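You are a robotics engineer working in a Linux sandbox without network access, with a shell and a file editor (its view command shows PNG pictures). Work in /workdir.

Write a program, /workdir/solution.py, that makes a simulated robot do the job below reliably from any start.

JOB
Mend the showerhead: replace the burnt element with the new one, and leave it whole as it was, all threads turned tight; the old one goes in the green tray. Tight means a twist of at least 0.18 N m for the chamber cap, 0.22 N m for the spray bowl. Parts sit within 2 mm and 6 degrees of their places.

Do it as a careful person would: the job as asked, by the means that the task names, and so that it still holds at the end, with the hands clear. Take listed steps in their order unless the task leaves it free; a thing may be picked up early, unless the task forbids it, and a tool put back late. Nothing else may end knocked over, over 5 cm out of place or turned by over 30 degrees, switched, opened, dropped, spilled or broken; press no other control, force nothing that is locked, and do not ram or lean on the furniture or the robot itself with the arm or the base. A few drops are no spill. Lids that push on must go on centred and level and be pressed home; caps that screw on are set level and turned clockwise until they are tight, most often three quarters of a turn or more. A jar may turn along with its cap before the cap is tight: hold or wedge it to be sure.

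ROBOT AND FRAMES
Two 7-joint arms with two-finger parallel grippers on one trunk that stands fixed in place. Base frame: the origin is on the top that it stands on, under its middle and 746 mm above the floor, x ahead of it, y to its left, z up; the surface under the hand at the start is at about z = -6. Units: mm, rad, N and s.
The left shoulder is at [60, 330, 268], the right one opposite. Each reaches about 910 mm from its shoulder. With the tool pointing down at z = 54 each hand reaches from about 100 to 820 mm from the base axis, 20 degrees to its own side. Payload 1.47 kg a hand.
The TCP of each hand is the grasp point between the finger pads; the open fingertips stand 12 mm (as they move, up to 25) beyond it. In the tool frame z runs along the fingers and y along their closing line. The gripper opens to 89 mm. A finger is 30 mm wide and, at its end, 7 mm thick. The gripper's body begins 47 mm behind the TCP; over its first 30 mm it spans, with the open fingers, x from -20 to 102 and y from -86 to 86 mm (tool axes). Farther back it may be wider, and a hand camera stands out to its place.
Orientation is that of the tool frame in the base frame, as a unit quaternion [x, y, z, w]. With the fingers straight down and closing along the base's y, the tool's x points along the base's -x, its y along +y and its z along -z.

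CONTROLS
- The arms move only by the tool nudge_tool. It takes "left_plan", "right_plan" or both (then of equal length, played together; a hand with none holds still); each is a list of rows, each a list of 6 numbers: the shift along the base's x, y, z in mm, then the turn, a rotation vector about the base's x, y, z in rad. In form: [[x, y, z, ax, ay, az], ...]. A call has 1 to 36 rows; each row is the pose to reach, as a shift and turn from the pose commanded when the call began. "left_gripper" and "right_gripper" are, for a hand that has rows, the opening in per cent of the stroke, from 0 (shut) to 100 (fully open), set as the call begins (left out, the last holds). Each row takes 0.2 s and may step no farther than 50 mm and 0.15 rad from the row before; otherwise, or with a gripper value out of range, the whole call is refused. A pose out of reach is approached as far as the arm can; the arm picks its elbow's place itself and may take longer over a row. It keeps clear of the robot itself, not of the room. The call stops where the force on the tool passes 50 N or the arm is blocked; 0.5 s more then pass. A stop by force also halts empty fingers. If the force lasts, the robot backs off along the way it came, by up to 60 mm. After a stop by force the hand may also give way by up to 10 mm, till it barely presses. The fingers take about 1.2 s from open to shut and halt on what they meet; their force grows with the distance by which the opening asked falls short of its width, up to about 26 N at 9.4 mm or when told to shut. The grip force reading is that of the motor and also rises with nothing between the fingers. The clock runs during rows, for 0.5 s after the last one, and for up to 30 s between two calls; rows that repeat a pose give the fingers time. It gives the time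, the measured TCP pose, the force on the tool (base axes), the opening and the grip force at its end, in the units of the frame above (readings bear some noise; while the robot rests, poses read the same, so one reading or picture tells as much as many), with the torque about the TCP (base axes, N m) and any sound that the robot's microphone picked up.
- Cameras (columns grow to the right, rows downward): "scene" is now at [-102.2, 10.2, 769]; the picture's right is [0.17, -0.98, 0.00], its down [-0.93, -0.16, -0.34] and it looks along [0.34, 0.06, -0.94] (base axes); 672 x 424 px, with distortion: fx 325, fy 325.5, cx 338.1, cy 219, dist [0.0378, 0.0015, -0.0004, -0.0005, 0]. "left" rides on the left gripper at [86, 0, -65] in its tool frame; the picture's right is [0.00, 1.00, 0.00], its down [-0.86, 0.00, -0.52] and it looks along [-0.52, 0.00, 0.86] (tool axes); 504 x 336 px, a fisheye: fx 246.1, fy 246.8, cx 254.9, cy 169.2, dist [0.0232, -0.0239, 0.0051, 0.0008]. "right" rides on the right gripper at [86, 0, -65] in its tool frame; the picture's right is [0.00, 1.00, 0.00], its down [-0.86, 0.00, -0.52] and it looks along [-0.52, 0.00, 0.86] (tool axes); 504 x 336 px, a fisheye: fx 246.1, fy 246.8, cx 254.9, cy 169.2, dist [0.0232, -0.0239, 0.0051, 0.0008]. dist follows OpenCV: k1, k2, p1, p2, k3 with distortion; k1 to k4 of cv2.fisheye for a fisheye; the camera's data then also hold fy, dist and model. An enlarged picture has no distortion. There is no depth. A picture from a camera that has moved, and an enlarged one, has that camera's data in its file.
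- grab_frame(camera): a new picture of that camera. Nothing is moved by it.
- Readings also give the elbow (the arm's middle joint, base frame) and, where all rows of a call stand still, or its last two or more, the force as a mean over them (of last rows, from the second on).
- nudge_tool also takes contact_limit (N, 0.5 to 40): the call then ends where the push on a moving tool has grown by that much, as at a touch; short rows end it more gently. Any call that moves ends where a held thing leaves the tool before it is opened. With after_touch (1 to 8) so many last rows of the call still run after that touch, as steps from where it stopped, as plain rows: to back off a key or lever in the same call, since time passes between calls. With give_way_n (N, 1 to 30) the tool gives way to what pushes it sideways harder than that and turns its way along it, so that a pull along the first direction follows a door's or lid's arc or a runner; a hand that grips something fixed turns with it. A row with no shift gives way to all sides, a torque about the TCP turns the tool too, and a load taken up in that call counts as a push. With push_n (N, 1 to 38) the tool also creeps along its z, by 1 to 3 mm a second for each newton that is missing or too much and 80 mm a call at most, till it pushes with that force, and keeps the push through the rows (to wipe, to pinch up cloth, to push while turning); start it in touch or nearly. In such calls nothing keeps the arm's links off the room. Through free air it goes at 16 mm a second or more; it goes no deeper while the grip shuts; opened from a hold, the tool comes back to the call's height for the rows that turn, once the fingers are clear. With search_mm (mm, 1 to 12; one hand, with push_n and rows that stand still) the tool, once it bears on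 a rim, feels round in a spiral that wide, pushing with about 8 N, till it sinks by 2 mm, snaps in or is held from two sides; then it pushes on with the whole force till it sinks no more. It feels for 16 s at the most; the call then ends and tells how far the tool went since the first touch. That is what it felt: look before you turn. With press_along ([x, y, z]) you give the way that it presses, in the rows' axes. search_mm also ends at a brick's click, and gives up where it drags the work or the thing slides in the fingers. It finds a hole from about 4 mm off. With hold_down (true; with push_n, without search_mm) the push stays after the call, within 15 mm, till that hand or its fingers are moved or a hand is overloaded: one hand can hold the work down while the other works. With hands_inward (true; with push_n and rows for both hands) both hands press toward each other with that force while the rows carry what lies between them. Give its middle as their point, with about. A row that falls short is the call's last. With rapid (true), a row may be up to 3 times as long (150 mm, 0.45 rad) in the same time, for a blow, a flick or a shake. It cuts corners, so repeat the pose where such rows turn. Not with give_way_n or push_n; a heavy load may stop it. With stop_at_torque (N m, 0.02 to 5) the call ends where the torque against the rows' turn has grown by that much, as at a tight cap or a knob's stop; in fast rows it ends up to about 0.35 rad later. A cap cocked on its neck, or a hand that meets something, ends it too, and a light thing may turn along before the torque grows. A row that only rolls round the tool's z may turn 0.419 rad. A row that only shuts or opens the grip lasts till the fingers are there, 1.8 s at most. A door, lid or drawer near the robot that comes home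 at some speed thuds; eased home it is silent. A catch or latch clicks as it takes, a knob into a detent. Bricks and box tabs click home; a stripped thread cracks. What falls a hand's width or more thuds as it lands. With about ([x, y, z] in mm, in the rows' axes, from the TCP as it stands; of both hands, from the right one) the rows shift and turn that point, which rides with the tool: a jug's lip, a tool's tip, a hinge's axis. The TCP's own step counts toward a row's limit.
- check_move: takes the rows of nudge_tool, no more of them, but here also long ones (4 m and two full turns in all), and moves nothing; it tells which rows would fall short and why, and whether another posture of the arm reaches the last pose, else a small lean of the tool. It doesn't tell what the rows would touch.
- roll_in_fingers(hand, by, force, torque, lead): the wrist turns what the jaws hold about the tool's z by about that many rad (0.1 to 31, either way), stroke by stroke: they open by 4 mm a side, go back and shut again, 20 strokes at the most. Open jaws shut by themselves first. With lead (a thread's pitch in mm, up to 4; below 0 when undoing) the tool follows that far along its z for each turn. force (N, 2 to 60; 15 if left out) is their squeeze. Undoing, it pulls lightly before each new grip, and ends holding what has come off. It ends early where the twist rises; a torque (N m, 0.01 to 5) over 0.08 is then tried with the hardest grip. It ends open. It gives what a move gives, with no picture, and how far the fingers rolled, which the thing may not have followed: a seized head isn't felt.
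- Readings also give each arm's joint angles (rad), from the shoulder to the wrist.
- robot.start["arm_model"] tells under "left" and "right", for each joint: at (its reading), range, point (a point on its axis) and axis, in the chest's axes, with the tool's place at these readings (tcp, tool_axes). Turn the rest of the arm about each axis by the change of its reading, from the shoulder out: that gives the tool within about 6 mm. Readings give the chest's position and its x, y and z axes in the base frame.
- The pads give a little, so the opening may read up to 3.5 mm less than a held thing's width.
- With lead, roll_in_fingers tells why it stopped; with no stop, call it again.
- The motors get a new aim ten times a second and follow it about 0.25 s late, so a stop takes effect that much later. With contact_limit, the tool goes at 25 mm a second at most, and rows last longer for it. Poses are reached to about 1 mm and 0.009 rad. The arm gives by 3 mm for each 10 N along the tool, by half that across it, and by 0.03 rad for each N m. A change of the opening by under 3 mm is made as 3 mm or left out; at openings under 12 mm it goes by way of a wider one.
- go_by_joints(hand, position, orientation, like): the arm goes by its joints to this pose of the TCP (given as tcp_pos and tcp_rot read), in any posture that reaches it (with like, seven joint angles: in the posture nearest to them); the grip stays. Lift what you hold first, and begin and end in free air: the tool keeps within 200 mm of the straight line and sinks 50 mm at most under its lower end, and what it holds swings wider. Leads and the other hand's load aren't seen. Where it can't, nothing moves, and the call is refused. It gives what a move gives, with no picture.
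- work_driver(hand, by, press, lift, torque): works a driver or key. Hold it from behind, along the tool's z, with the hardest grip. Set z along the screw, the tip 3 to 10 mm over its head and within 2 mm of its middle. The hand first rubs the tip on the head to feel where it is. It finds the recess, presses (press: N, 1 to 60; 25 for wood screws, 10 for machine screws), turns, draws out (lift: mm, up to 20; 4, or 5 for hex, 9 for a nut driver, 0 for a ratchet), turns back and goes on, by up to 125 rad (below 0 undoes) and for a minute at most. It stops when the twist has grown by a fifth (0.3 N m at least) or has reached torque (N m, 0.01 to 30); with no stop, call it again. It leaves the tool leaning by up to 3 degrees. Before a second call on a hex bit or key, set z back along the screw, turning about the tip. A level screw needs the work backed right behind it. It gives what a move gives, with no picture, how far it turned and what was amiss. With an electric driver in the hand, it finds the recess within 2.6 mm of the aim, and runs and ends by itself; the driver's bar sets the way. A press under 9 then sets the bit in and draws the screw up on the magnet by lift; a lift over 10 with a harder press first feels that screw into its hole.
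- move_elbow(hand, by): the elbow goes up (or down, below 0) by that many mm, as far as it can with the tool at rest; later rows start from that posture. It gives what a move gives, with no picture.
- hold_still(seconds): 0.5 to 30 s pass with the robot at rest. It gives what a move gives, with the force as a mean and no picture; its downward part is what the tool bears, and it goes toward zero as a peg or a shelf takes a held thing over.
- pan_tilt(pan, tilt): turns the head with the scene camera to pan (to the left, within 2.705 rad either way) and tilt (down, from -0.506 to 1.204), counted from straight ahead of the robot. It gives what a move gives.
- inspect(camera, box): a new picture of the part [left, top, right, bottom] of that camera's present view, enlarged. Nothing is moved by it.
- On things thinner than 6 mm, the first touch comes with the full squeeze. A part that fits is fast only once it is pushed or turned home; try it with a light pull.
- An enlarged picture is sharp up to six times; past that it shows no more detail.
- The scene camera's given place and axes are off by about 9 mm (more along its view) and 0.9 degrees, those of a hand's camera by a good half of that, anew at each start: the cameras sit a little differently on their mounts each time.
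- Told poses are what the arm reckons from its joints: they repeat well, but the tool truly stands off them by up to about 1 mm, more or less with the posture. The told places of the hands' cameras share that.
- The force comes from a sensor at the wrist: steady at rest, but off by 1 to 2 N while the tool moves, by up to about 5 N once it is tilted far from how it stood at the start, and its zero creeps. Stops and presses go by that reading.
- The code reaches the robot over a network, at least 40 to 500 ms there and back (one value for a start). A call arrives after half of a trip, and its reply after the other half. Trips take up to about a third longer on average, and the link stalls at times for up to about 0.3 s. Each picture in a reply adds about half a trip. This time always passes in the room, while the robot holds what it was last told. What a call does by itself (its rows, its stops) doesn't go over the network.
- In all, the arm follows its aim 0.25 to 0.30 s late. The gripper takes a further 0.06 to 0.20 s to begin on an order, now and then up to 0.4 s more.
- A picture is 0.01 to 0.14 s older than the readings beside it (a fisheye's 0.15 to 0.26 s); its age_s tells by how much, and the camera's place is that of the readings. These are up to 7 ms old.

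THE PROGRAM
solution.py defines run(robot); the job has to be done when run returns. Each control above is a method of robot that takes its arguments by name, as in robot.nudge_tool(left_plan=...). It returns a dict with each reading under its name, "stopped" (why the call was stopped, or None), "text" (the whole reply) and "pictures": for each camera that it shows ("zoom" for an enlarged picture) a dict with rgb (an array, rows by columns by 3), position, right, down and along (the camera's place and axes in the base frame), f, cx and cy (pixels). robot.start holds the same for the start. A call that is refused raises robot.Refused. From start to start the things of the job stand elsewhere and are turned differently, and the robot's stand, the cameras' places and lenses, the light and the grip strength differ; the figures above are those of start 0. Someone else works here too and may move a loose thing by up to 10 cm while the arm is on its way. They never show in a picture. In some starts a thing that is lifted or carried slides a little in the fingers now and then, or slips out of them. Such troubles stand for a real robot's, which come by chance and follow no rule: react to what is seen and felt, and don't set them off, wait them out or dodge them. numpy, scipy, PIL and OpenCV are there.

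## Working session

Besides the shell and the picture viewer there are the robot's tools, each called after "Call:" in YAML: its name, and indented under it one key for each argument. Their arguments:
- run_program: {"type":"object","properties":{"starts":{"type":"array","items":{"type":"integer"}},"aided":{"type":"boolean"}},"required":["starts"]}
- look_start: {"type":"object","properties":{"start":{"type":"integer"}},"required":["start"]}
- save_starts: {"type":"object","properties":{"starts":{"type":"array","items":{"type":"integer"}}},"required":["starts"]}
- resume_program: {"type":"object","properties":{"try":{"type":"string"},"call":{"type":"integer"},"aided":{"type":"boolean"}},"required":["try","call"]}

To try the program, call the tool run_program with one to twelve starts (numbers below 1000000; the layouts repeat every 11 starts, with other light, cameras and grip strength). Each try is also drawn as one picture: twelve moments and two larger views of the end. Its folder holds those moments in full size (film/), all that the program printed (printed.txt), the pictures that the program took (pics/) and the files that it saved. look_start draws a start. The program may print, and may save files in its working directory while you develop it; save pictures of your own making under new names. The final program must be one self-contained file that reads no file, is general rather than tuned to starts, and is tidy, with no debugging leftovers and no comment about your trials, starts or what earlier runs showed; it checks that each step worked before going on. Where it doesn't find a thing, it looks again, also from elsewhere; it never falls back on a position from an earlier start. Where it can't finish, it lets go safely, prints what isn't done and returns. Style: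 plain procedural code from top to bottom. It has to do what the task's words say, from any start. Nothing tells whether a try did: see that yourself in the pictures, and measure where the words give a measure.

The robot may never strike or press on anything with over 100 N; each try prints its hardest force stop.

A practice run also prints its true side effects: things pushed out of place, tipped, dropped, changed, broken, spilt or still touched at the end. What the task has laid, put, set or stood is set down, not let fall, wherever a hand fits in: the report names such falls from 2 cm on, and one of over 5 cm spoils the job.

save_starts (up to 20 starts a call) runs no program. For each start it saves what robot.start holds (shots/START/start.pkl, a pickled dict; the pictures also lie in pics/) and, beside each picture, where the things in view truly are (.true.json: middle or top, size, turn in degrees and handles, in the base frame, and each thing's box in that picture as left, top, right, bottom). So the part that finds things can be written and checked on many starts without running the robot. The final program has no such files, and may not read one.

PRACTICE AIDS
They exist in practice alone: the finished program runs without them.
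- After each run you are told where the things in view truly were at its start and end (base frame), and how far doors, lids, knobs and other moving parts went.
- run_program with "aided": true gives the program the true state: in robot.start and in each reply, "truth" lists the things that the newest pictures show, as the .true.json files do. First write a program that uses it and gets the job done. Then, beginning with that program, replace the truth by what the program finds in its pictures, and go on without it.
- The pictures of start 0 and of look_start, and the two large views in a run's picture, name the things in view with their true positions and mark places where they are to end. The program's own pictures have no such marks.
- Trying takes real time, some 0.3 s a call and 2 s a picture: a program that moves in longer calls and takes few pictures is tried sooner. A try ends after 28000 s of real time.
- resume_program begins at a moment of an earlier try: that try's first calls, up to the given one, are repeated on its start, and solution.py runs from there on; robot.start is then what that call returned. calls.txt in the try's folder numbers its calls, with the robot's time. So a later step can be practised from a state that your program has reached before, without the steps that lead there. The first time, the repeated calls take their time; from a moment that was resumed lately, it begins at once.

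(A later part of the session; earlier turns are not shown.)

View /tmp/ends.png

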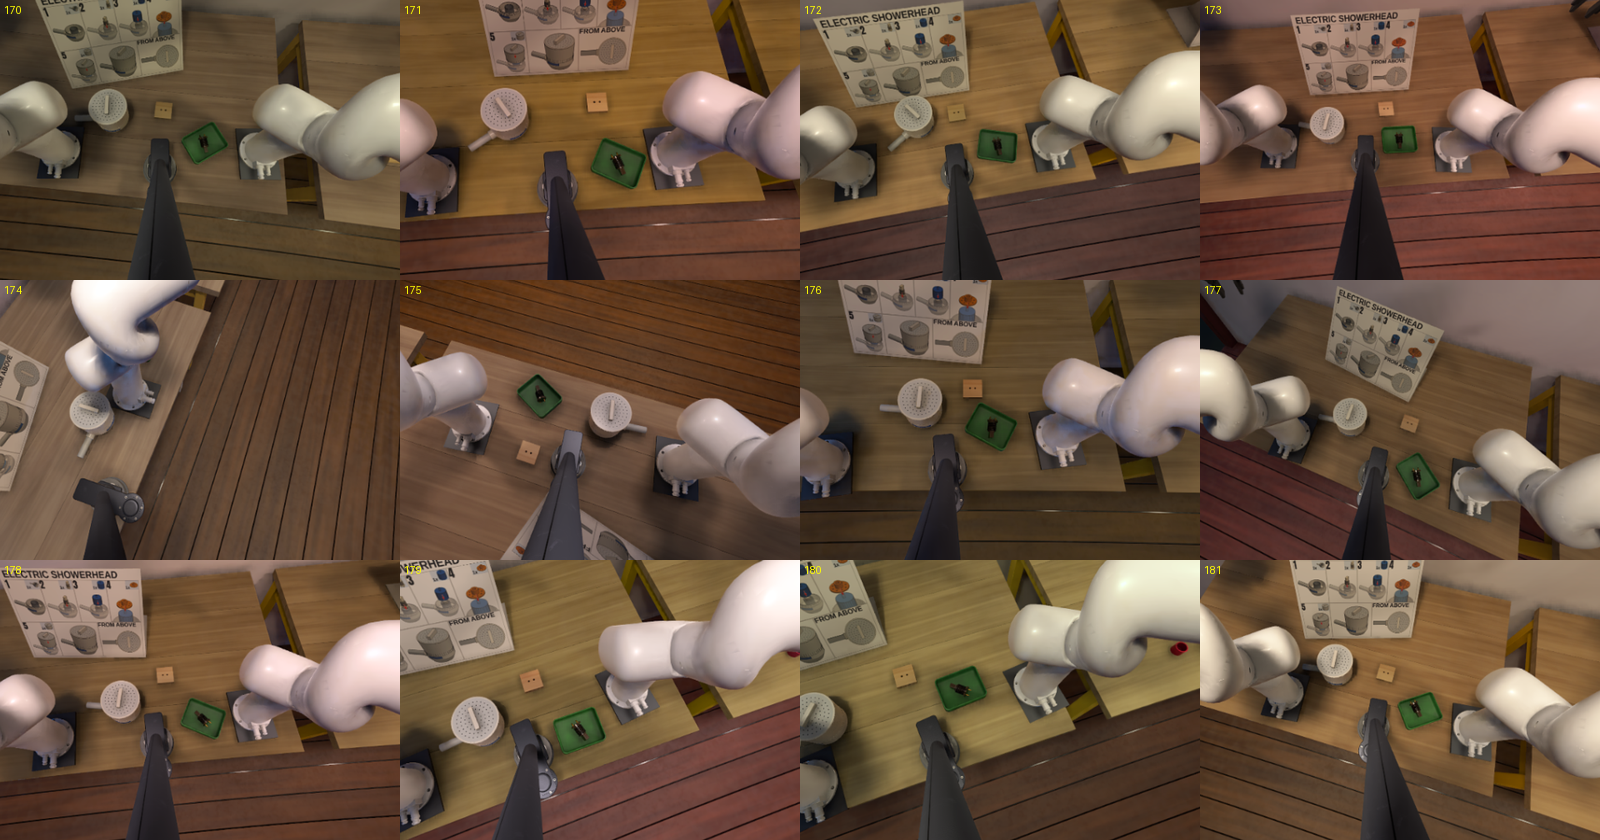

